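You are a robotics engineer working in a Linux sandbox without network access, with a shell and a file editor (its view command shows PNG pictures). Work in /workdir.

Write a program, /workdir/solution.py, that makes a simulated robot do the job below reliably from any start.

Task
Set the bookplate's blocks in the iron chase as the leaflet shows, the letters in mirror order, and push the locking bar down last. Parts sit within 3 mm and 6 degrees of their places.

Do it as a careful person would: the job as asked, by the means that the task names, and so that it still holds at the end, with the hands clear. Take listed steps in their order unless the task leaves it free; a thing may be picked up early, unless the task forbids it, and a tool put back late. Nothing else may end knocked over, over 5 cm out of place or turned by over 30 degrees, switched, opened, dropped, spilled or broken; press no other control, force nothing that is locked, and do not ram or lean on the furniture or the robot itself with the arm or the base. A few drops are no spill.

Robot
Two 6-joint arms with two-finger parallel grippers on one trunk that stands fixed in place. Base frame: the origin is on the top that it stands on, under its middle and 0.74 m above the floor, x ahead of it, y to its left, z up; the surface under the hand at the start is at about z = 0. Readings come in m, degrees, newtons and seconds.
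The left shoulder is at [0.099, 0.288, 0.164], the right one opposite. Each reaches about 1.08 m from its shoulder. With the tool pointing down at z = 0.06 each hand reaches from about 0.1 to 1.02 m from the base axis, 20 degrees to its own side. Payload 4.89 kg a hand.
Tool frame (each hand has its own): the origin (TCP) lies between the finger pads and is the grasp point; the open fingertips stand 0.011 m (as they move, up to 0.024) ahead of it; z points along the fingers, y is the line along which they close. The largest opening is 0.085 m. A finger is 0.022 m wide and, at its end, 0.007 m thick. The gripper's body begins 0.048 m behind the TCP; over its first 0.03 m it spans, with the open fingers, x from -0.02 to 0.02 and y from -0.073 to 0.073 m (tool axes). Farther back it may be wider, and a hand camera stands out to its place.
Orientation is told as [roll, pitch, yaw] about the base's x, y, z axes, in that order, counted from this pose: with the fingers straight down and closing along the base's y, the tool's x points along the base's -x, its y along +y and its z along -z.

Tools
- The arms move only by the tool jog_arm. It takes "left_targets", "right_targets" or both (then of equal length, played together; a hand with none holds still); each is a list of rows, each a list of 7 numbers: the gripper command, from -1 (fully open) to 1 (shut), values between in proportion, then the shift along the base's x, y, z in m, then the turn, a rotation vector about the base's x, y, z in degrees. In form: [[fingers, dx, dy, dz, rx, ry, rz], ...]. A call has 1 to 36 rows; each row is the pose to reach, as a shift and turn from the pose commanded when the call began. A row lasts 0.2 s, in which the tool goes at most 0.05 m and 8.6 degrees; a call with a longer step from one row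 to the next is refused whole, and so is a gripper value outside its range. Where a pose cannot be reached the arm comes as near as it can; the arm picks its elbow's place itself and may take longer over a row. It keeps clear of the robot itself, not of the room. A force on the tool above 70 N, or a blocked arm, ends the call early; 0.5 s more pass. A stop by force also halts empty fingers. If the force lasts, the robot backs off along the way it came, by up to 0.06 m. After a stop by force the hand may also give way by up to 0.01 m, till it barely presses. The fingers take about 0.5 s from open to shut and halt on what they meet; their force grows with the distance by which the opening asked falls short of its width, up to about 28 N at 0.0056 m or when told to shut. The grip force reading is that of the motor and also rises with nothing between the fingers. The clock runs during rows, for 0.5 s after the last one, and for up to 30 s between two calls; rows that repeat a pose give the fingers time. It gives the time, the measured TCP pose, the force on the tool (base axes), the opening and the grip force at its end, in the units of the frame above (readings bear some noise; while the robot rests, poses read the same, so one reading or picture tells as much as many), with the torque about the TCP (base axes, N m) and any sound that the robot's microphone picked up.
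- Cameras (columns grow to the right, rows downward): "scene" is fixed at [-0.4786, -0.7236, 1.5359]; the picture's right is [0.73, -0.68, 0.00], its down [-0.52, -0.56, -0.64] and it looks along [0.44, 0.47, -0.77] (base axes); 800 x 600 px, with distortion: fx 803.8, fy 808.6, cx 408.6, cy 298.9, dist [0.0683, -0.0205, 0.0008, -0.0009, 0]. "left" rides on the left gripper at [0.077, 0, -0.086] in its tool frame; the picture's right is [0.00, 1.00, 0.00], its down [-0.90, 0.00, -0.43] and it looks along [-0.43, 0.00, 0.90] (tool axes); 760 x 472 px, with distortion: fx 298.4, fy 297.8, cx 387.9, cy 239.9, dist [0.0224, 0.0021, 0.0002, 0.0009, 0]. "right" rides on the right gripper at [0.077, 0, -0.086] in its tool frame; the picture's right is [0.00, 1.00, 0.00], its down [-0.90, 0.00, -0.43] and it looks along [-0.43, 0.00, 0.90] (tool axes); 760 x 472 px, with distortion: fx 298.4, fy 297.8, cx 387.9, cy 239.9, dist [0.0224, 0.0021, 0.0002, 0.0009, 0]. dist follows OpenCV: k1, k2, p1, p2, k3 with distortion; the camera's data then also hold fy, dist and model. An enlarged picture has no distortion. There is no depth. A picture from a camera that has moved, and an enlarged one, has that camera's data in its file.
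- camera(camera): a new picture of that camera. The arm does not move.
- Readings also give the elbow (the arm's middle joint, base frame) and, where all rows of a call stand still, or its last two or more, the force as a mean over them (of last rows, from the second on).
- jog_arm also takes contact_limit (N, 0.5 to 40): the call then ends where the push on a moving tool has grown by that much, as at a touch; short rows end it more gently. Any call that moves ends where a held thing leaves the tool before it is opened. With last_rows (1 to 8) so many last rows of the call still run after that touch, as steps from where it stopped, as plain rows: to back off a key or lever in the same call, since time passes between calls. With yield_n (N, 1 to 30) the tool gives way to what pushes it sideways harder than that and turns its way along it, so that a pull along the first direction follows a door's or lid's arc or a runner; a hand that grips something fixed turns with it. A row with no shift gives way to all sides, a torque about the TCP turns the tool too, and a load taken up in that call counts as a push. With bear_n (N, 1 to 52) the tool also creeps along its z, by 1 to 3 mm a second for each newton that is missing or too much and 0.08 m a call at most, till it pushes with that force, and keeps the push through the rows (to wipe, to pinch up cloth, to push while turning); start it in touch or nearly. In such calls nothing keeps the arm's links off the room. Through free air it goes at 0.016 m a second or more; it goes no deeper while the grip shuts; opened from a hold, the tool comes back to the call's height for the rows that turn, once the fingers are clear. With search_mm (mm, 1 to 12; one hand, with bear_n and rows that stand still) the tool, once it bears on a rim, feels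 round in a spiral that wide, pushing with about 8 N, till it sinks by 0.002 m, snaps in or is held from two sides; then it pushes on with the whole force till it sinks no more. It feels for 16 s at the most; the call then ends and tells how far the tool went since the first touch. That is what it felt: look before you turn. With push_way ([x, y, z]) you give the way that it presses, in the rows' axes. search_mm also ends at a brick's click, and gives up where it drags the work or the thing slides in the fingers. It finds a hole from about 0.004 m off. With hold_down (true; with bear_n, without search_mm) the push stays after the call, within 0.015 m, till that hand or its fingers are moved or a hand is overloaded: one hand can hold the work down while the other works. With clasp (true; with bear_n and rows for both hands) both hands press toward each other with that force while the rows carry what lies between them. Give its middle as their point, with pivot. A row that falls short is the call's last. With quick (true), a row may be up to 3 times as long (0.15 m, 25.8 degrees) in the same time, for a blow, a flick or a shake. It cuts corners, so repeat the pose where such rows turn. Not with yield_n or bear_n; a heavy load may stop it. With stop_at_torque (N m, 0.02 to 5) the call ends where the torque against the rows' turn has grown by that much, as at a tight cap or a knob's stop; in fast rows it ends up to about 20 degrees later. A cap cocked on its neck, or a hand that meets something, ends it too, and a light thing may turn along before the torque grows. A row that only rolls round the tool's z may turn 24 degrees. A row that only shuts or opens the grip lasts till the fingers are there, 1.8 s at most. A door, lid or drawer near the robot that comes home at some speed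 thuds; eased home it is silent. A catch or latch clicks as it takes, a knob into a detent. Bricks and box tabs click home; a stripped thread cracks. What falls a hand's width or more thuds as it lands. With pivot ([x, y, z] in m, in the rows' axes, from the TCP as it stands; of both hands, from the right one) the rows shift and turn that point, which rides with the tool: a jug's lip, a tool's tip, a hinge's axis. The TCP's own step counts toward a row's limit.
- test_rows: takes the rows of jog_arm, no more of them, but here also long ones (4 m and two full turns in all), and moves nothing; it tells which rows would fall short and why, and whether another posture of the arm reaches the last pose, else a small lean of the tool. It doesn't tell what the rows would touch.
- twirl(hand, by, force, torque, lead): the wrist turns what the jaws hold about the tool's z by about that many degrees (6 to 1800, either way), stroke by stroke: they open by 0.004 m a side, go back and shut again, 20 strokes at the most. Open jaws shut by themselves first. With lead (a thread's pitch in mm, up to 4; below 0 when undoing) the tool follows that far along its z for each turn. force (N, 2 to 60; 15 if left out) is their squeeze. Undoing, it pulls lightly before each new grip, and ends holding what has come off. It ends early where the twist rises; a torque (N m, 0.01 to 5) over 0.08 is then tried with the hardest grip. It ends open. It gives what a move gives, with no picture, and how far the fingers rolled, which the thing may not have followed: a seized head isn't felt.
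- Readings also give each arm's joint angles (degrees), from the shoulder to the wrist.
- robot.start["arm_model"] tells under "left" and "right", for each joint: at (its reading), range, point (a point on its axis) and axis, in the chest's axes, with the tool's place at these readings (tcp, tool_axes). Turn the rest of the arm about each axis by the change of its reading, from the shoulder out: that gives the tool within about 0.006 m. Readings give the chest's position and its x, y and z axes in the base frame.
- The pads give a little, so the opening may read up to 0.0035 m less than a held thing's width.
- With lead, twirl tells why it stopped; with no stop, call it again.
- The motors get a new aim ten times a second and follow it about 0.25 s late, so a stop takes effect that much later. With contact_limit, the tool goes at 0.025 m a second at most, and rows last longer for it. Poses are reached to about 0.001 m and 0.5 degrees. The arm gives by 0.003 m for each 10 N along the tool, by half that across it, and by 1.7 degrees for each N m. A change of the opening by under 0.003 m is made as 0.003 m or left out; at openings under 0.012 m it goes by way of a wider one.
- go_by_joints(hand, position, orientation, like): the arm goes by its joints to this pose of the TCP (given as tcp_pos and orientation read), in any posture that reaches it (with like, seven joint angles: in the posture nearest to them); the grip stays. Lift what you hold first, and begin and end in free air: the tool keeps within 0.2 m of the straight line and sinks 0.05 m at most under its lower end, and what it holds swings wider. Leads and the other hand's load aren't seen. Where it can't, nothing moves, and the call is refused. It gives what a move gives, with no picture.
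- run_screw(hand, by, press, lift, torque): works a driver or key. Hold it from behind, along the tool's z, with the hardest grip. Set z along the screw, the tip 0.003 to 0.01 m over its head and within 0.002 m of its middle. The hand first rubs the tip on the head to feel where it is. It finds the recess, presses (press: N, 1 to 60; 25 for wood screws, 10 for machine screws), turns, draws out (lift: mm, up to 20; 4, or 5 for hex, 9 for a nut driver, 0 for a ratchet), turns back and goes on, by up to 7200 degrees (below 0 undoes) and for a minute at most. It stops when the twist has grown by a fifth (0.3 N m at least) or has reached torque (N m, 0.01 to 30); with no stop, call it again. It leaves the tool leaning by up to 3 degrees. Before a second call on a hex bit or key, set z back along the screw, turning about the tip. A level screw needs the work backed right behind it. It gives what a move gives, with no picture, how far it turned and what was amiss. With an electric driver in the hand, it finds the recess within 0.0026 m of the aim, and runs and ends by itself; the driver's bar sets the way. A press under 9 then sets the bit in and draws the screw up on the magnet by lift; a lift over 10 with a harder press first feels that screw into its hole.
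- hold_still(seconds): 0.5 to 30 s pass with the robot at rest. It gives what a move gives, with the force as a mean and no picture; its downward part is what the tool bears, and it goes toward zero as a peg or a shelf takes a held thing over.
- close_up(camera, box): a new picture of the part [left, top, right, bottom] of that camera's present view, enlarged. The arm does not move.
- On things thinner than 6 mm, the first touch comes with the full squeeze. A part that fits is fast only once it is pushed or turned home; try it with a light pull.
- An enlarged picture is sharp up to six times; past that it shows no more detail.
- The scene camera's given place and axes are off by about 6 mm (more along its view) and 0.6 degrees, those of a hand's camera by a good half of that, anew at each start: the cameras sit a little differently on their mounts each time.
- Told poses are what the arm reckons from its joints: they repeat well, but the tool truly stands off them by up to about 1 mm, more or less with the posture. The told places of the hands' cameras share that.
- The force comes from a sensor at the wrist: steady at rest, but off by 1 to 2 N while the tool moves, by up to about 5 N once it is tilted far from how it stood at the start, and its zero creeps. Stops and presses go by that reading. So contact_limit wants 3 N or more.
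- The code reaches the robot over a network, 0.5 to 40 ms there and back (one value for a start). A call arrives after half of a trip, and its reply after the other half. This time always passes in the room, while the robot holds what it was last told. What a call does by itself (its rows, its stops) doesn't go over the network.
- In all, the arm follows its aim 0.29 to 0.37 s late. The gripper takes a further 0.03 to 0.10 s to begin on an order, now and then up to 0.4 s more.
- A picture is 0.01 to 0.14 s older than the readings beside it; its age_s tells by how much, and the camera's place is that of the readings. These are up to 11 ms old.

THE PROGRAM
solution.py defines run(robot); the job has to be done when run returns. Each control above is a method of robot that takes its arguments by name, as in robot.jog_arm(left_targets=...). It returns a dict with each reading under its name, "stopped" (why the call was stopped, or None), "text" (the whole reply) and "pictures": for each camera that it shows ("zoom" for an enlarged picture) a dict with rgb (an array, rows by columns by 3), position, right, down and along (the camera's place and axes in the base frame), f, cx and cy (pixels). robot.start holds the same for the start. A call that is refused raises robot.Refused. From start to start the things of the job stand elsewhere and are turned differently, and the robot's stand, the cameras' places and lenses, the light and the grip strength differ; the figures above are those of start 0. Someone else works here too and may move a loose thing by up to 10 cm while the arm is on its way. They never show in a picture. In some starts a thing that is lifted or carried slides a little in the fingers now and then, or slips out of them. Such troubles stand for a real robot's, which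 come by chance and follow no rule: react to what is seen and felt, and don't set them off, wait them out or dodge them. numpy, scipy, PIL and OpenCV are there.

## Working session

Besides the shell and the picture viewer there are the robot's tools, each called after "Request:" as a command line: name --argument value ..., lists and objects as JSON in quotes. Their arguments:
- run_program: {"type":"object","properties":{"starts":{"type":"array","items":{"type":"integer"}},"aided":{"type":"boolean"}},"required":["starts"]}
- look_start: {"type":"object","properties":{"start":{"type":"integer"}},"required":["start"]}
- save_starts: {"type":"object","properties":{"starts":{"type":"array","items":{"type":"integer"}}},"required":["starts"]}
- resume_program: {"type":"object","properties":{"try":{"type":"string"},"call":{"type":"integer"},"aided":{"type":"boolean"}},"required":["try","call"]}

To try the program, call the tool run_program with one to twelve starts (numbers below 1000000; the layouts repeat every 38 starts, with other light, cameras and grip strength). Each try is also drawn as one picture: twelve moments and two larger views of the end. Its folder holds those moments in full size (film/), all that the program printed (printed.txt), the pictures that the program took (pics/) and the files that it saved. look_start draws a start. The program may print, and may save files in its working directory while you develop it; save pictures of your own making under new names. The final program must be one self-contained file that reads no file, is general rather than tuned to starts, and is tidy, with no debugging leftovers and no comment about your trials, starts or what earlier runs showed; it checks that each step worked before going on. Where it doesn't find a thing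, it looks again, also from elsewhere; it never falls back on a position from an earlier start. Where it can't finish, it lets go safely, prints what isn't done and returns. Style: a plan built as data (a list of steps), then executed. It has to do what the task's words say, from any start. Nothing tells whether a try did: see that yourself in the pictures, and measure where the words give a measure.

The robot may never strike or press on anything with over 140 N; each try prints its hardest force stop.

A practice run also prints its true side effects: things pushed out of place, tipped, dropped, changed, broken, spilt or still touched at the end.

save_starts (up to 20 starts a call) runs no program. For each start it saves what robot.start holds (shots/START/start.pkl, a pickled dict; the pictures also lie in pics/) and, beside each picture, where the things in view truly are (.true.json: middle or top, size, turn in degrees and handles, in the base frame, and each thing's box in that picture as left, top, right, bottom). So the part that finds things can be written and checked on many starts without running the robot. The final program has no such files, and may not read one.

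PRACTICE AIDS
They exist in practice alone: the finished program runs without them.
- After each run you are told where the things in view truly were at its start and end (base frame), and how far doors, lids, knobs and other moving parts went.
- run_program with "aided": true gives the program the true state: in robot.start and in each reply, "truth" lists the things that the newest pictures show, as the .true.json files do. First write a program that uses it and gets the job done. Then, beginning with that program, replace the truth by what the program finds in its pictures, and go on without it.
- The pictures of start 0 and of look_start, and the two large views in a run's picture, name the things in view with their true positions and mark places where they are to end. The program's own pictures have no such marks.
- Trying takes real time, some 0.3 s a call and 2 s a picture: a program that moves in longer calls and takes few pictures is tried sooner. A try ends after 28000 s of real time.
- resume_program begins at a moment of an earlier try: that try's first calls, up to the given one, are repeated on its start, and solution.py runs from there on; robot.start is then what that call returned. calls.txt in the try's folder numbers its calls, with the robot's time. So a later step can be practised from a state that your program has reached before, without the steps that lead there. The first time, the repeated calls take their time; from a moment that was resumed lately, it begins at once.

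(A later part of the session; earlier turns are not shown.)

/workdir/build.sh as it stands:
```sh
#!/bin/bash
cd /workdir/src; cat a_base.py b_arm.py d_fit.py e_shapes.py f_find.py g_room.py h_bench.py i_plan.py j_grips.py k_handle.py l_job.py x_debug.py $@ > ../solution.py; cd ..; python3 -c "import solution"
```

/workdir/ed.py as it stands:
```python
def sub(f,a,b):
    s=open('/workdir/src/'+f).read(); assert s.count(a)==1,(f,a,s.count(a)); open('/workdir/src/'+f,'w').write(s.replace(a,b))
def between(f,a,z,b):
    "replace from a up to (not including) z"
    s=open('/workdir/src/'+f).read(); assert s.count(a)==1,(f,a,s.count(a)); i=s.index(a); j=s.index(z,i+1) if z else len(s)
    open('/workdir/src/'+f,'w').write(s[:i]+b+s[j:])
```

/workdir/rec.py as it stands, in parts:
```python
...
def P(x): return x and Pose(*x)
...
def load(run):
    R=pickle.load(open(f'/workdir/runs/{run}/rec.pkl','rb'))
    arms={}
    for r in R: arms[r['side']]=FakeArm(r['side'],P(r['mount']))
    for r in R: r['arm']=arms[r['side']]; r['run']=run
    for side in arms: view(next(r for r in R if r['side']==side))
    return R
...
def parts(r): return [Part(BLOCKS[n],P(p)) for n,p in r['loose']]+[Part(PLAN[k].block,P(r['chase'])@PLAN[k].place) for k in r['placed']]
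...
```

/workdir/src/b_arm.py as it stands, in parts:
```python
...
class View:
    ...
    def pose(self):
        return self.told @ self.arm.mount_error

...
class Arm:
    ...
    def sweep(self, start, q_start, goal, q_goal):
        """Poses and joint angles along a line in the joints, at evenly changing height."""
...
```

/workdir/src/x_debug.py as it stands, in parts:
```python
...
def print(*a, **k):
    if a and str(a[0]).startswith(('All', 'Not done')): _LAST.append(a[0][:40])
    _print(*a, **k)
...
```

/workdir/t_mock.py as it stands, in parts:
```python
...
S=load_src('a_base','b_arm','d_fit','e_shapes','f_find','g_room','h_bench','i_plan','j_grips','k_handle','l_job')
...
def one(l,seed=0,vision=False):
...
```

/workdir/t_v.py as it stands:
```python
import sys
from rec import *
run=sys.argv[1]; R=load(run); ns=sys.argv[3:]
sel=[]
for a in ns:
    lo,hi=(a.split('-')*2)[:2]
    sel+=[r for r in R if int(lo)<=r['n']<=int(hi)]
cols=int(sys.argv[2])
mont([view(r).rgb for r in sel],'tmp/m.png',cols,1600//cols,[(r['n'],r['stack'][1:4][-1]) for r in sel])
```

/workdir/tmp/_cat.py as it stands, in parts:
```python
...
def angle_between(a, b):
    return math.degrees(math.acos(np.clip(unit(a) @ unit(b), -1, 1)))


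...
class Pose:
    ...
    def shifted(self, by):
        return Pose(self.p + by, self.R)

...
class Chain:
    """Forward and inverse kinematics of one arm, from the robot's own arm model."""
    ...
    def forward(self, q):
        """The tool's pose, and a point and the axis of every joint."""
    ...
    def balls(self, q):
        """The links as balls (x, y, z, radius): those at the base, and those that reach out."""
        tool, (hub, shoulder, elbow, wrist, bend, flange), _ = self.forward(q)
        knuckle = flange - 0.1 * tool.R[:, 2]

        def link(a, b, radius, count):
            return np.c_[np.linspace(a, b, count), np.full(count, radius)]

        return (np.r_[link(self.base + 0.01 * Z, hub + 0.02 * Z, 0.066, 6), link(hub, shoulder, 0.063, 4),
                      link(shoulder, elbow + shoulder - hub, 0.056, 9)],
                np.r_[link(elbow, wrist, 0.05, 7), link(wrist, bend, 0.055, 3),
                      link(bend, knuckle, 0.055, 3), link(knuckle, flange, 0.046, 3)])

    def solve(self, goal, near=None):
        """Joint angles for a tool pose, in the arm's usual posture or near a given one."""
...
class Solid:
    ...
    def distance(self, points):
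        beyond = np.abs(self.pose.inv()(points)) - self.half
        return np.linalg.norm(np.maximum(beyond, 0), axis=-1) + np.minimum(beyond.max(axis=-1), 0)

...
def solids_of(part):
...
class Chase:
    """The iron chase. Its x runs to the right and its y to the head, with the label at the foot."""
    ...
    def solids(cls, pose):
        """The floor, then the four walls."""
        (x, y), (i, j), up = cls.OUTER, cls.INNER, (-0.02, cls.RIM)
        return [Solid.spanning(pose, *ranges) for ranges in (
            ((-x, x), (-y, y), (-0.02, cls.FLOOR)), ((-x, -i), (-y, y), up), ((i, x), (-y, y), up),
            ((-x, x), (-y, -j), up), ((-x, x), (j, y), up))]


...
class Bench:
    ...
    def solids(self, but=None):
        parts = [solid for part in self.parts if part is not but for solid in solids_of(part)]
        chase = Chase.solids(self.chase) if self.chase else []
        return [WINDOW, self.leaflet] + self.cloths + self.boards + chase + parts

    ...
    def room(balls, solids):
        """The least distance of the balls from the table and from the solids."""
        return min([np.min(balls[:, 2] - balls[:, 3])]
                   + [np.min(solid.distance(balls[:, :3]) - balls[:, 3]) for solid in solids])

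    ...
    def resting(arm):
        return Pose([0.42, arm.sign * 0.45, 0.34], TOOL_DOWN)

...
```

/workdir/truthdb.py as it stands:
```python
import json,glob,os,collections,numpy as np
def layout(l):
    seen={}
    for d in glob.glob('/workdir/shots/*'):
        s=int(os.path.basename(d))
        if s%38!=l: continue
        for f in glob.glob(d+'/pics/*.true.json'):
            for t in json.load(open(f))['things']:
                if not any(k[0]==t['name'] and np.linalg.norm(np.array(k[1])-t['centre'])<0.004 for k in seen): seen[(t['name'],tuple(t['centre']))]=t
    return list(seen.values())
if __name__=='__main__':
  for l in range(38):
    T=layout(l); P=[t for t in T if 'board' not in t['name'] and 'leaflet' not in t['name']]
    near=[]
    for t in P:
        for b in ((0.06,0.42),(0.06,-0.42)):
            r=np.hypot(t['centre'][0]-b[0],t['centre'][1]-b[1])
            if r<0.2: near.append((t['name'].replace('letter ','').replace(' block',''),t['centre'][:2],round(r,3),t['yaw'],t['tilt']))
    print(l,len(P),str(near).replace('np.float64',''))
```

Request:
resume_program --try "023_start46" --call 434 --aided true

```text
start 46: the program ran to its end; ended at 677 s after 2 calls; force stops 0; side effects: chase is still touched; type is still touched; picture: runs/024_start46/film.png
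truly, at the start (base frame, m): iron chase middle [0.346, 0.026, 0.009], turned -81.0 degrees; letter e block middle [0.44, 0.389, 0.017], turned -34.0 degrees; letter x block middle [0.422, 0.262, 0.02], turned 123.0 degrees; blank space block middle [0.251, 0.218, 0.018], turned -87.0 degrees; letter l block middle [0.154, 0.378, 0.012], turned -127.0 degrees; letter i block middle [0.271, 0.279, 0.02], turned -165.0 degrees; letter b block middle [0.454, 0.333, 0.017], turned 124.0 degrees; letter r block middle [0.387, 0.199, 0.02], turned 23.0 degrees; letter i block middle [0.227, 0.293, 0.02], turned 38.0 degrees; letter s block middle [0.326, 0.161, 0.008], turned -58.0 degrees; fern block middle [0.354, -0.253, 0.02], turned 72.0 degrees; flower block middle [0.36, -0.158, 0.02], turned -66.0 degrees; flower block middle [0.429, -0.255, 0.02], turned -86.0 degrees; spacing strip middle [0.28, -0.2, 0.015], turned -92.0 degrees; bookplate leaflet middle [0.607, 0.039, 0.133], turned -83.0 degrees; block board middle [0.335, -0.2, 0.004], turned -90.0 degrees
truly, at the end (base frame, m): iron chase middle [0.347, 0.025, 0.009], turned -81.0 degrees; letter e block middle [0.421, -0.141, 0.029], turned 167.0 degrees; letter x block middle [0.422, 0.262, 0.02], turned 123.0 degrees; blank space block middle [0.251, 0.218, 0.018], turned -87.0 degrees; letter l block middle [0.154, 0.378, 0.012], turned -127.0 degrees; letter i block middle [0.271, 0.279, 0.02], turned -165.0 degrees; letter b block middle [0.454, 0.333, 0.017], turned 124.0 degrees; letter r block middle [0.387, 0.199, 0.02], turned 23.0 degrees; letter i block middle [0.227, 0.293, 0.02], turned 38.0 degrees; letter s block middle [0.326, 0.161, 0.008], turned -58.0 degrees; fern block middle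 [0.381, 0.03, 0.018], turned -81.0 degrees; flower block middle [0.372, 0.084, 0.018], turned -81.0 degrees; flower block middle [0.39, -0.023, 0.018], turned -81.0 degrees; spacing strip middle [0.349, 0.025, 0.013], turned -81.0 degrees; locking bar middle [0.17, -0.294, 0.02], turned -71.0 degrees; block board middle [0.335, -0.2, 0.004], turned -90.0 degrees
{'left_tcp_pos': [0.4022, -0.1363, 0.0423], 'left_orientation': [0.4, 60.4, 167.2], 'left_wrist_force': [0.3, 1.4, 1.1], 'left_torque': [-0.12, 0.2, -0.13], 'left_finger_gap': 0.0339, 'left_grip_force': 41.1, 'left_joint angles': [60.1, 47.0, 0.0, 113.0, 210.3, 129.3, -152.0], 'left_elbow': [0.209, 0.1471, 0.454], "left joints allow a turn about the tool's z of": [20.0, -320.0]}
```

```bash
cd /workdir && cat > t_fa.py <<'E'
from rec import *
st=pickle.load(open('shots/46/start.pkl','rb'))
ch=Chain(st,'left')
q=np.radians([60.1,47.0,113.0,210.3,129.3,-152.0])
tool,pts,axes=ch.forward(q)
print(tool.p/MM); print(pts/MM); np.set_printoptions(precision=2); print(axes); np.set_printoptions(precision=1)
b=ch.balls(q)[1]; print(b/MM)
R=load('023_start46'); r=[r for r in R if r['n']<=434][-1]
chase=P(r['chase']); sol=Chase.solids(chase)+[s for p in parts(r) for s in solids_of(p)]
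print(np.min([s.distance(b[:,:3])-b[:,3] for s in sol],axis=0)/MM)
print(st['arm_model']['left'])
E
python t_fa.py; ls runs/024_start46 runs/024_start46/pics
```

```text
runs/024_start46:
calls.txt
film
film.png
pics
printed.txt
solution.py

runs/024_start46/pics:
485_scene.json
485_scene.png
486_zoom.json
486_zoom.pngTraceback (most recent call last):
  File "/workdir/t_fa.py", line 2, in <module>
    st=pickle.load(open('shots/46/start.pkl','rb'))
                   ~~~~^^^^^^^^^^^^^^^^^^^^^^^^^^^
FileNotFoundError: [Errno 2] No such file or directory: 'shots/46/start.pkl'
```

View /workdir/runs/024_start46/film.png

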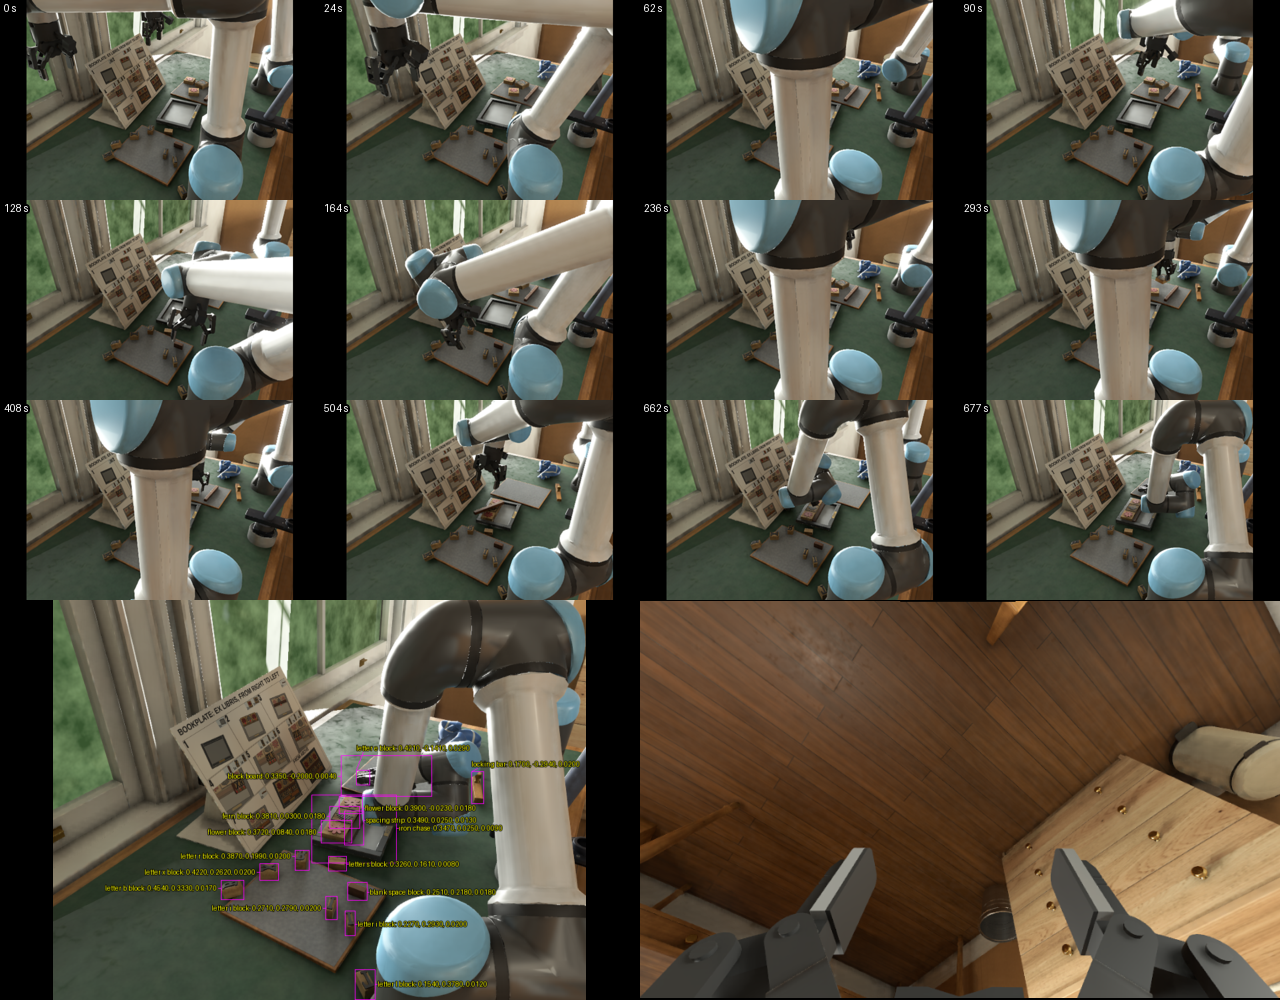

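```bash
cd /workdir && ls shots | tr '\n' ' '; sed -i "s#shots/46/#shots/8/#" t_fa.py; python t_fa.py
```

```text
0 1 10 11 12 13 14 15 16 17 18 19 2 20 21 22 23 24 25 26 27 28 29 3 30 31 32 33 34 35 37 38 4 41 42 44 45 47 48 49 5 50 51 52 53 54 55 56 57 58 59 6 60 7 74 8 9 [ 402.1 -136.4   43.1]
[[  59.9  420.1  164.1]
 [ -59.7  351.3  164.1]
 [ 208.8  147.1  454. ]
 [ 275.6   30.9   85.7]
 [ 165.6  -32.4   85.8]
 [ 282.  -107.9  113.3]]
[[ 0.    0.   -1.  ]
 [ 0.87  0.5   0.  ]
 [ 0.87  0.5   0.  ]
 [-0.87 -0.5  -0.  ]
 [ 0.32 -0.55  0.77]
 [-0.85  0.2   0.49]]
[[ 208.8  147.1  454.    50. ]
 [ 219.9  127.8  392.7   50. ]
 [ 231.1  108.4  331.3   50. ]
 [ 242.2   89.   269.9   50. ]
 [ 253.4   69.7  208.5   50. ]
 [ 264.5   50.3  147.1   50. ]
 [ 275.6   30.9   85.7   50. ]
 [ 275.6   30.9   85.7   55. ]
 [ 220.6   -0.8   85.7   55. ]
 [ 165.6  -32.4   85.8   55. ]
 [ 165.6  -32.4   85.8   55. ]
 [ 181.5  -60.2  124.2   55. ]
 [ 197.4  -87.9  162.7   55. ]
 [ 197.4  -87.9  162.7   46. ]
 [ 239.7  -97.9  138.    46. ]
 [ 282.  -107.9  113.3   46. ]]
[381.7 324.4 265.3 203.5 141.7  80.1  18.7  13.7  31.5  76.3  76.3  91.9 115.7 124.7  84.9  54.4]
{'at': [-18.66, -9.42, 0.01, 111.38, 101.97, 89.97, -18.68], 'range': [[-170.0, 170.0], [-95.0, 112.0], [0.0, 0.0], [2.0, 164.0], [-66.0, 273.0], [-170.0, 170.0], [-175.0, 175.0]], 'point': [[0.06, 0.42, 0.0], [0.1042, 0.2893, 0.0], [0.1042, 0.2893, 0.0], [-0.0037, 0.3911, 0.4193], [0.3596, 0.5138, 0.3381], [0.4003, 0.3935, 0.3381], [0.4951, 0.4254, 0.2381]], 'axis': [[0.0, 0.0, -1.0], [-0.32, 0.9474, 0.0], [0.0, 0.0, 0.0], [-0.32, 0.9474, 0.0], [0.32, -0.9474, 0.0], [0.9474, 0.32, 0.0002], [-0.0004, 0.0004, 1.0]], 'slides': [False, False, False, False, False, False, False], 'tcp': [0.4951, 0.4254, 0.0961], 'tool_axes': [[-1.0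, 0.0003, -0.0004], [0.0003, 1.0, -0.0004], [0.0004, -0.0004, -1.0]]}
```

View /workdir/runs/024_start46/pics/486_zoom.png

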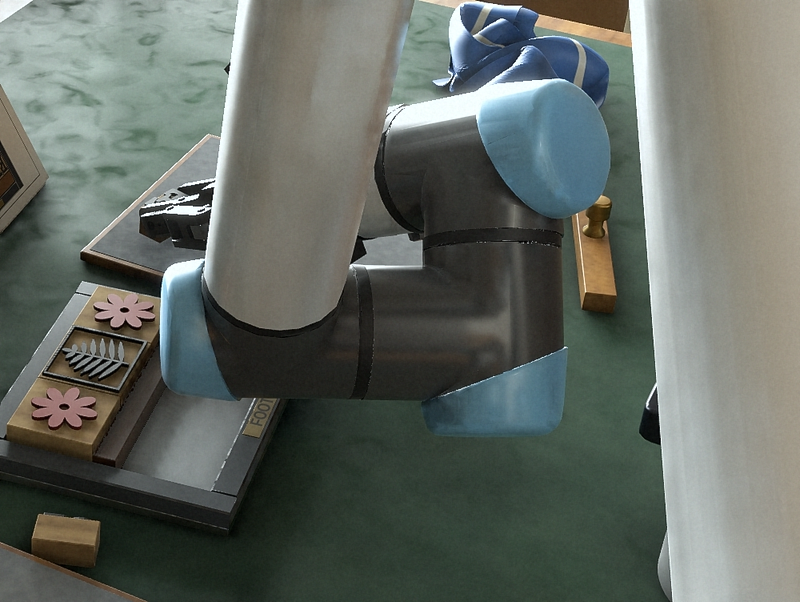

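```bash
cd /workdir && cp -r src tmp/src_023 && python - <<'E'
from ed import *
sub('a_base','''np.r_[link(elbow, wrist, 0.05, 7), link(wrist, bend, 0.055, 3),
                      link(bend, knuckle, 0.055, 3), link(knuckle, flange, 0.046, 3)])''','''np.r_[link(elbow, wrist, 0.07, 7), link(wrist, bend, 0.09, 3),
                      link(bend, knuckle, 0.08, 3), link(knuckle, flange, 0.055, 3)])''')
E
(timeout 560 python t_mock.py 0 $(seq 0 18) > tmp/mockA.txt 2>&1 &) ; timeout 560 python t_mock.py 0 $(seq 19 37) > tmp/mockB.txt 2>&1; sleep 5; cut -c1-230 tmp/mockA.txt tmp/mockB.txt
```

```text
0 15/14 calls 453 t 647 cpu 13 rightings E left lean 15  left 0  ; shifts B left lean 0 [-1. -0. -0.] left 0  ; rightings B left lean 30  left 0 
1 15/14 calls 452 t 650 cpu 14 rightings I left lean 30  left 0  ; rightings I left lean 57  left 0  ; rightings S left lean 30  left 0 
2 15/14 calls 444 t 615 cpu 14 rightings X left lean 30  left 0  ; rightings B left lean 30  left 17  ; rightings I left lean 30  left 0 
3 15/14 calls 424 t 639 cpu 12  [ 2.64266051 -3.002723    8.5       ] ; rightings bar left lean 15  left 0 
   advance > advance > find > survey [('left', [0.395, 0.38, 0.287], [-17.0, -2.0, 99.0, 61.0, 90.0, -18.0])]
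Trying again: the chase is not to be seen
  EXC survey
4 11/13 calls 336 t 486 cpu 11 rightings I left lean 30  left 0 
5 15/14 calls 393 t 567 cpu 9 
6 15/14 calls 419 t 615 cpu 9 rightings B left lean 15  left 0  ;  [4.59956413 6.54553357 9.        ]
7 15/14 calls 450 t 650 cpu 13 rightings E left lean 57  left 0  ; rightings X left lean 30  left 0  ; shifts S left lean 22  left 0  ;  [13.79506089 28.87379946  9.        ]
8 15/13 calls 402 t 562 cpu 11 shifts S left lean 15 [-1. -0. -0.] left 0  ; rightings S left lean 0  left 17 
9 15/13 calls 379 t 538 cpu 8 rightings B right lean 30  left 0 
10 15/14 calls 408 t 566 cpu 14 shifts I left lean 45  left 0 askew True ;  [17.73581556 -9.24342179  8.5       ] ;  [2.57916482 3.05743501 9.        ]
11 15/14 calls 427 t 604 cpu 18 shifts L left lean 27  left 0  ; rightings I left lean 30  left 0 
12 15/14 calls 403 t 607 cpu 11 
13 15/14 calls 407 t 566 cpu 16 shifts I left lean 45  left 0 askew True ;  [19.32024228 -5.16993599  8.5       ]
14 15/14 calls 416 t 614 cpu 13 shifts L left lean 41  left 0 
   advance > advance > find > survey [('left', [0.395, 0.38, 0.287], [-16.0, -2.0, 99.0, 61.0, 90.0, -18.0])]
Trying again: the chase is not to be seen
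  EXC survey
15 11/13 calls 363 t 559 cpu 18 rightings E left lean 30  left 0  ; rightings B right lean 0  left 17 
16 15/13 calls 397 t 578 cpu 9 rightings X left lean 42  left 9 
19 15/13 calls 430 t 633 cpu 17 rightings E right lean 15  left 0  ; shifts L right lean 0 [1. 0. 0.] left 0  ; rightings L left lean 30  left 0 
20 15/14 calls 473 t 701 cpu 20 shifts L left lean 30 [-1. -0. -0.] left 0  ; rightings L left lean 30  left 0  ; rightings R left lean 57  left 0  ; rightings bar right lean 30  left 0 
   advance > advance > find > survey [('right', [0.395, -0.38, 0.287], [-16.0, -2.0, 99.0, 61.0, 90.0, -18.0])]
Trying again: the chase is not to be seen
  EXC survey
21 11/12 calls 291 t 417 cpu 9 
   advance > advance > find > survey [('right', [0.395, -0.38, 0.287], [-17.0, -2.0, 99.0, 61.0, 90.0, -18.0])]
Trying again: the chase is not to be seen
  EXC survey
22 11/13 calls 315 t 449 cpu 8 
23 15/14 calls 409 t 586 cpu 8 rightings I left lean 57  left 0 
24 15/13 calls 444 t 629 cpu 22 shifts I left lean 25  left 0  ; rightings I left lean 30  left 0  ; shifts S left lean 15 [-1. -0. -0.] left 0  ; rightings S left lean 0  left 17 
25 15/13 calls 383 t 543 cpu 7 rightings E left lean 30  left 0 
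26 15/14 calls 432 t 627 cpu 14 shifts R left lean 0 [1. 0. 0.] left 0  ; rightings R left lean 30  left 17  ;  [ 2.56882715 -3.06612574  8.5       ]
27 15/14 calls 428 t 591 cpu 10 rightings E left lean 30  left 0  ; rightings I left lean 57  left 0 
   advance > advance > find > survey [('left', [0.395, 0.38, 0.287], [-17.0, -3.0, 99.0, 61.0, 90.0, -18.0])]
Trying again: the chase is not to be seen
  EXC survey
28 11/12 calls 311 t 444 cpu 12 rightings I left lean 30  left 17 
29 15/13 calls 368 t 532 cpu 10 
30 15/14 calls 391 t 549 cpu 9 
31 15/14 calls 438 t 648 cpu 10 rightings E left lean 15  left 0  ; rightings R left lean 15  left 0 
32 15/14 calls 414 t 597 cpu 10 rightings X left lean 30  left 0 
33 15/13 calls 434 t 640 cpu 14 rightings E right lean 30  left 0  ; rightings I left lean 30  left 0  ; shifts S left lean 37  left 0 
34 15/14 calls 419 t 607 cpu 9 rightings L left lean 30  left 0  ;  [1.78617127 3.57904906 9.        ]
35 15/13 calls 374 t 553 cpu 8 
36 15/12 calls 373 t 566 cpu 10 rightings X left lean 30  left 0 
   advance > advance > find > survey [('left', [0.395, 0.38, 0.287], [-17.0, -2.0, 99.0, 61.0, 90.0, -18.0])]
Trying again: the chase is not to be seen
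  EXC survey
37 11/13 calls 345 t 471 cpu 16 shifts L left lean 36  left 0  ; rightings B left lean 30  left 0 Traceback (most recent call last):
  File "<stdin>", line 2, in <module>
  File "/workdir/ed.py", line 2, in sub
    s=open('/workdir/src/'+f).read(); assert s.count(a)==1,(f,a,s.count(a)); open('/workdir/src/'+f,'w').write(s.replace(a,b))
      ~~~~^^^^^^^^^^^^^^^^^^^
FileNotFoundError: [Errno 2] No such file or directory: '/workdir/src/a_base'
```

```bash
cd /workdir && cat ed.py && cp tmp/mockA.txt tmp/mockA0.txt && cp tmp/mockB.txt tmp/mockB0.txt && python - <<'E'
from ed import *
sub('a_base.py','''np.r_[link(elbow, wrist, 0.05, 7), link(wrist, bend, 0.055, 3),
                      link(bend, knuckle, 0.055, 3), link(knuckle, flange, 0.046, 3)])''','''np.r_[link(elbow, wrist, 0.07, 7), link(wrist, bend, 0.09, 3),
                      link(bend, knuckle, 0.08, 3), link(knuckle, flange, 0.055, 3)])''')
E
(timeout 560 python t_mock.py 0 $(seq 0 18) > tmp/mockA.txt 2>&1 &) ; timeout 560 python t_mock.py 0 $(seq 19 37) > tmp/mockB.txt 2>&1; sleep 25; f() { cat $@ | sed 's/ calls.*cpu [0-9]*//' | cut -c1-200; }; diff <(f tmp/mockA0.txt tmp/mockB0.txt) <(f tmp/mockA.txt tmp/mockB.txt)
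```

```text
def sub(f,a,b):
    s=open('/workdir/src/'+f).read(); assert s.count(a)==1,(f,a,s.count(a)); open('/workdir/src/'+f,'w').write(s.replace(a,b))
def between(f,a,z,b):
    "replace from a up to (not including) z"
    s=open('/workdir/src/'+f).read(); assert s.count(a)==1,(f,a,s.count(a)); i=s.index(a); j=s.index(z,i+1) if z else len(s)
    open('/workdir/src/'+f,'w').write(s[:i]+b+s[j:])
1,2c1,22
< 0 15/14 rightings E left lean 15  left 0  ; shifts B left lean 0 [-1. -0. -0.] left 0  ; rightings B left lean 30  left 0 
< 1 15/14 rightings I left lean 30  left 0  ; rightings I left lean 57  left 0  ; rightings S left lean 30  left 0 
---
>   EXC ir/tmp/_cat.py", line 1807, in find
>     self.inspect(part.pose.p, part.block.radius, [family_of(part.block)])
>     ~~~~~~~~~~~~^^^^^^^^^^^^^^^^^^^^^^^^^^^^^^^^^^^^^^^^^^^^^^^^^^^^^^^^^
>   File "/workdir/t_mock.py", line 41, in inspect
>     s.view_pair(s.use(s.arms_for(spot)[0]),np.r_[spot[:2],0.016],0.1,0,17)
>                 ~~~~~^^^^^^^^^^^^^^^^^^^^^
>   File "/workdir/tmp/_cat.py", line 1413, in use
>     self.park(self.other(arm))
>     ~~~~~~~~~^^^^^^^^^^^^^^^^^
>   File "/workdir/tmp/_cat.py", line 1407, in park
>     self.rest(arm)
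>     ~~~~~~~~~^^^^^
>   File "/workdir/tmp/_cat.py", line 1403, in rest
>     arm.unwind(self.resting(arm))
>     ~~~~~~~~~~^^^^^^^^^^^^^^^^^^^
>   File "/workdir/tmp/_cat.py", line 376, in unwind
>     self.read(self.robot.go_by_joints(hand=self.side, position=goal.p.tolist(),
>               ^^^^^^^^^^^^^^^^^^^^^^^
> AttributeError: 'Robot' object has no attribute 'go_by_joints'
> 
> 0 4/14 rightings E left lean 15  left 0 
> 1 15/14 rightings I left lean 15  left 9  ; rightings I left lean 57  left 0  ; rightings S left lean 30  left 0 
4c24
< 3 15/14  [ 2.64266051 -3.002723    8.5       ] ; rightings bar left lean 15  left 0 
---
> 3 15/14 shifts X left lean 9  left 0  ;  [ 2.64266051 -3.002723    8.5       ] ; rightings bar left lean 15  left 0 
8c28
< 4 11/13 rightings I left lean 30  left 0 
---
> 4 11/13 rightings I left lean 30  left 0  ; shifts B left lean 16  left 0 
10,11c30,55
< 6 15/14 rightings B left lean 15  left 0  ;  [4.59956413 6.54553357 9.        ]
< 7 15/14 rightings E left lean 57  left 0  ; rightings X left lean 30  left 0  ; shifts S left lean 22  left 0  ;  [13.79506089 28.87379946  9.        ]
---
> 6 15/14 rightings B left lean 15  left 9  ;  [4.59956413 6.54553357 9.        ]
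>   EXC  self.make_handy(part)
>     ~~~~~~~~~~~~~~~^^^^^^
>   File "/workdir/tmp/_cat.py", line 1983, in make_handy
>     and self.restage(other)):
>         ~~~~~~~~~~~~^^^^^^^
>   File "/workdir/tmp/_cat.py", line 1970, in restage
>     legs = self.way_down(arm, tool, opening)
>   File "/workdir/tmp/_cat.py", line 1832, in way_down
>     self.use(arm)
>     ~~~~~~~~^^^^^
>   File "/workdir/tmp/_cat.py", line 1413, in use
>     self.park(self.other(arm))
>     ~~~~~~~~~^^^^^^^^^^^^^^^^^
>   File "/workdir/tmp/_cat.py", line 1407, in park
>     self.rest(arm)
>     ~~~~~~~~~^^^^^
>   File "/workdir/tmp/_cat.py", line 1403, in rest
>     arm.unwind(self.resting(arm))
>     ~~~~~~~~~~^^^^^^^^^^^^^^^^^^^
>   File "/workdir/tmp/_cat.py", line 376, in unwind
>     self.read(self.robot.go_by_joints(hand=self.side, position=goal.p.tolist(),
>               ^^^^^^^^^^^^^^^^^^^^^^^
> AttributeError: 'Robot' object has no attribute 'go_by_joints'
> 
> 7 12/14 rightings E left lean 57  left 0  ; rightings X left lean 30  left 0 
23c67
< 16 15/13 rightings X left lean 42  left 9 
---
> 16 15/13 rightings X left lean 30  left 17 
28c72,79
< 19 15/13 rightings E right lean 15  left 0  ; shifts L right lean 0 [1. 0. 0.] left 0  ; rightings L left lean 30  left 0 
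---
>    advance > advance > find > survey [('right', [0.395, -0.38, 0.287], [-17.0, -2.0, 99.0, 61.0, 90.0, -18.0])]
> Trying again: the chase is not to be seen
>   EXC survey
> 18 11/13 shifts E left lean 0 [-1. -0. -0.] left 0  ; rightings E left lean 30  left 0  ; rightings B left lean 30  left 0 
>    advance > advance > make_handy > restage > put_down > put_down [('right', [0.265, 0.405, 0.054], [71.0, 61.0, 40.0, 98.0, 105.0, 100.0])]
> Trying again: there is no free place to lay a block on
>   EXC survey
> 19 4/13 rightings E right lean 15  left 0 
41c92
< 26 15/14 shifts R left lean 0 [1. 0. 0.] left 0  ; rightings R left lean 30  left 17  ;  [ 2.56882715 -3.06612574  8.5       ]
---
> 26 15/14 shifts R left lean 0 [1. 0. 0.] left 0  ; rightings R left lean 30  left 0  ;  [ 2.56882715 -3.06612574  8.5       ]
46c97
< 28 11/12 rightings I left lean 30  left 17 
---
> 28 11/12 rightings I left lean 0  left 17 
49c100
< 31 15/14 rightings E left lean 15  left 0  ; rightings R left lean 15  left 0 
---
> 31 15/14 rightings E left lean 15  left 9  ; rightings R left lean 15  left 9 
```

```bash
cd /workdir && python t_v.py 023_start17 4 783-789 805-841
```

```text
(no output)
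```

```bash
cd /workdir && cat > t_dbg.py <<'E'
import sys
from t_mock import *
import t_mock
l=int(sys.argv[1]); one(l,0)
c=t_mock.LAST
np.set_printoptions(precision=0,suppress=True,linewidth=170)
for a in c.arms:
    if a in c.parked: continue
    print(a.side,a.pose.p*1000,np.degrees(a.q), 'lean',S.angle_between(a.pose.R[:,2],-Z))
    goal=c.resting(a); qg=a.chain.solve(goal)
    for level in (0.15,0.2,0.27,0.35):
        up=a.pose.shifted(Z*max(0,level-a.pose.p[2])); qu=a.chain.solve(up,a.q)
        if qu is None: print(level,'no q'); continue
        down=goal.shifted(Z*max(0,level-goal.p[2])); poses,angles=a.sweep(up,qu,down,a.chain.solve(down,qg))
        sol=c.solids()+[S.WORK_AREA]
        print(level,np.array([c.room(a.chain.balls(q)[1],sol) for q in angles])*1000)
        k=np.argmin([c.room(a.chain.balls(q)[1],sol) for q in angles]); b=a.chain.balls(angles[k])[1]
        D=np.array([s.distance(b[:,:3])-b[:,3] for s in sol]); print('   solid,ball',np.unravel_index(D.argmin(),D.shape),b[np.unravel_index(D.argmin(),D.shape)[1]]*1000)
print('\n'.join(LOG[-6:]))
E
for l in 0 7 19; do python t_dbg.py $l 2>&1 | grep -v '^ *File\|~~~\|\^^\|^    self\|^    arm\|^    and\|^    legs'; done
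```

```text
  EXC ir/tmp/_cat.py", line 1807, in find
    s.view_pair(s.use(s.arms_for(spot)[0]),np.r_[spot[:2],0.016],0.1,0,17)
AttributeError: 'Robot' object has no attribute 'go_by_joints'

0 4/14 calls 137 t 210 cpu 7 rightings E left lean 15  left 0 
left [ 268. -201.  250.] [ 74.  69.  11.  11. 133. -15.] lean 75.00000000000003
0.15 no q
0.2 no q
0.27 no q
0.35 no q
gripped strip gap 14.0 of 14.0 [0.  0.  0.1]
  levelled False [  0.  -15.    5.5] tilt 0.0 [0.  0.  0.1]
  pushed False [5.42492882e-15 4.00000000e+00 0.00000000e+00] [0.  0.  0.1]
restage rightings E left lean 15 [0. 0. 1.] left 0 askew False
gripped E gap 34.0 of 34.0 [0.  0.  0.1]
put down E [ 280. -180.   18.] False [ 0.  0. -8.]
  EXC  self.make_handy(part)
AttributeError: 'Robot' object has no attribute 'go_by_joints'

7 12/14 calls 360 t 511 cpu 13 rightings E left lean 57  left 0  ; rightings X left lean 30  left 0 
right [472.  81. 250.] [37. 33. 58. 70. 85. 13.] lean 22.049061701674514
0.15 [ 27.  16.   7.   1.  -2.  -2.   1.   7.  15.  25.  38.  52.  68.  85. 103. 121. 141. 160. 180.]
   solid,ball (np.int64(0), np.int64(12)) [602. -79. 539.  80.]
0.2 [ 27.  16.   7.   1.  -2.  -2.   1.   7.  15.  25.  38.  52.  68.  85. 103. 121. 141. 160. 180.]
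   solid,ball (np.int64(0), np.int64(12)) [602. -79. 539.  80.]
0.27 [ 27.  16.   7.   1.  -2.  -2.   1.   7.  15.  26.  38.  52.  68.  85. 103. 122. 141. 160. 180.]
   solid,ball (np.int64(0), np.int64(12)) [602. -79. 554.  80.]
0.35 [ 26.  15.   5.  -1.  -4.  -4.  -1.   4.  12.  23.  35.  50.  66.  83. 101. 120. 140. 160. 180.]
   solid,ball (np.int64(0), np.int64(12)) [ 604. -116.  623.   80.]
gripped space gap 34.0 of 34.0 [ 0.2 -0.2  0. ]
gripped L gap 34.0 of 34.0 [ 0.2 -0.2  0. ]
gripped I gap 34.0 of 34.0 [ 0.3 -0.2 -0.1]
gripped B gap 34.0 of 34.0 [ 0.3 -0.2 -0.1]
gripped R gap 34.0 of 34.0 [ 0.3 -0.2 -0.1]
gripped I gap 34.0 of 34.0 [ 0.2 -0.2  0. ]
   advance > advance > make_handy > restage > put_down > put_down [('right', [0.265, 0.405, 0.054], [71.0, 61.0, 40.0, 98.0, 105.0, 100.0])]
Trying again: there is no free place to lay a block on
  EXC survey
19 4/13 calls 126 t 177 cpu 11 rightings E right lean 15  left 0 
right [265. 405.  54.] [ 71.  61.  40.  98. 105. 100.] lean 14.99999999999997
0.15 [217. 206. 192. 180. 156. 134. 115.  98.  82.  69.  58.  50.  43.  35.  25.  17.  12.   8.   6.   7.   9.  12.  18.  25.  33.  43.  53.  65.  77.  91. 105. 119. 134.
 149. 165. 180.]
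   solid,ball (np.int64(0), np.int64(12)) [594. -88. 585.  80.]
0.2 [250. 232. 204. 179. 155. 133. 113.  96.  80.  67.  56.  47.  40.  32.  22.  14.   8.   5.   3.   4.   6.  10.  15.  22.  30.  40.  51.  63.  76.  89. 104. 118. 134.
 149. 164. 180.]
   solid,ball (np.int64(0), np.int64(12)) [597. -87. 612.  80.]
0.27 no q
0.35 no q
gripped flower gap 52.0 of 52.0 [ 0.  -0.1  0.2]
gripped strip gap 14.0 of 14.0 [ 0.  -0.1  0.2]
  levelled False [-5.55111512e-14 -1.50000000e+01  5.50000000e+00] tilt 0.0 [ 0.  -0.1  0.2]
  pushed False [1.03890738e-15 4.00000000e+00 0.00000000e+00] [ 0.  -0.1  0.2]
restage rightings E right lean 15 [0. 0. 1.] left 0 askew False
gripped E gap 34.0 of 34.0 [ 0.  -0.1  0.2]
```

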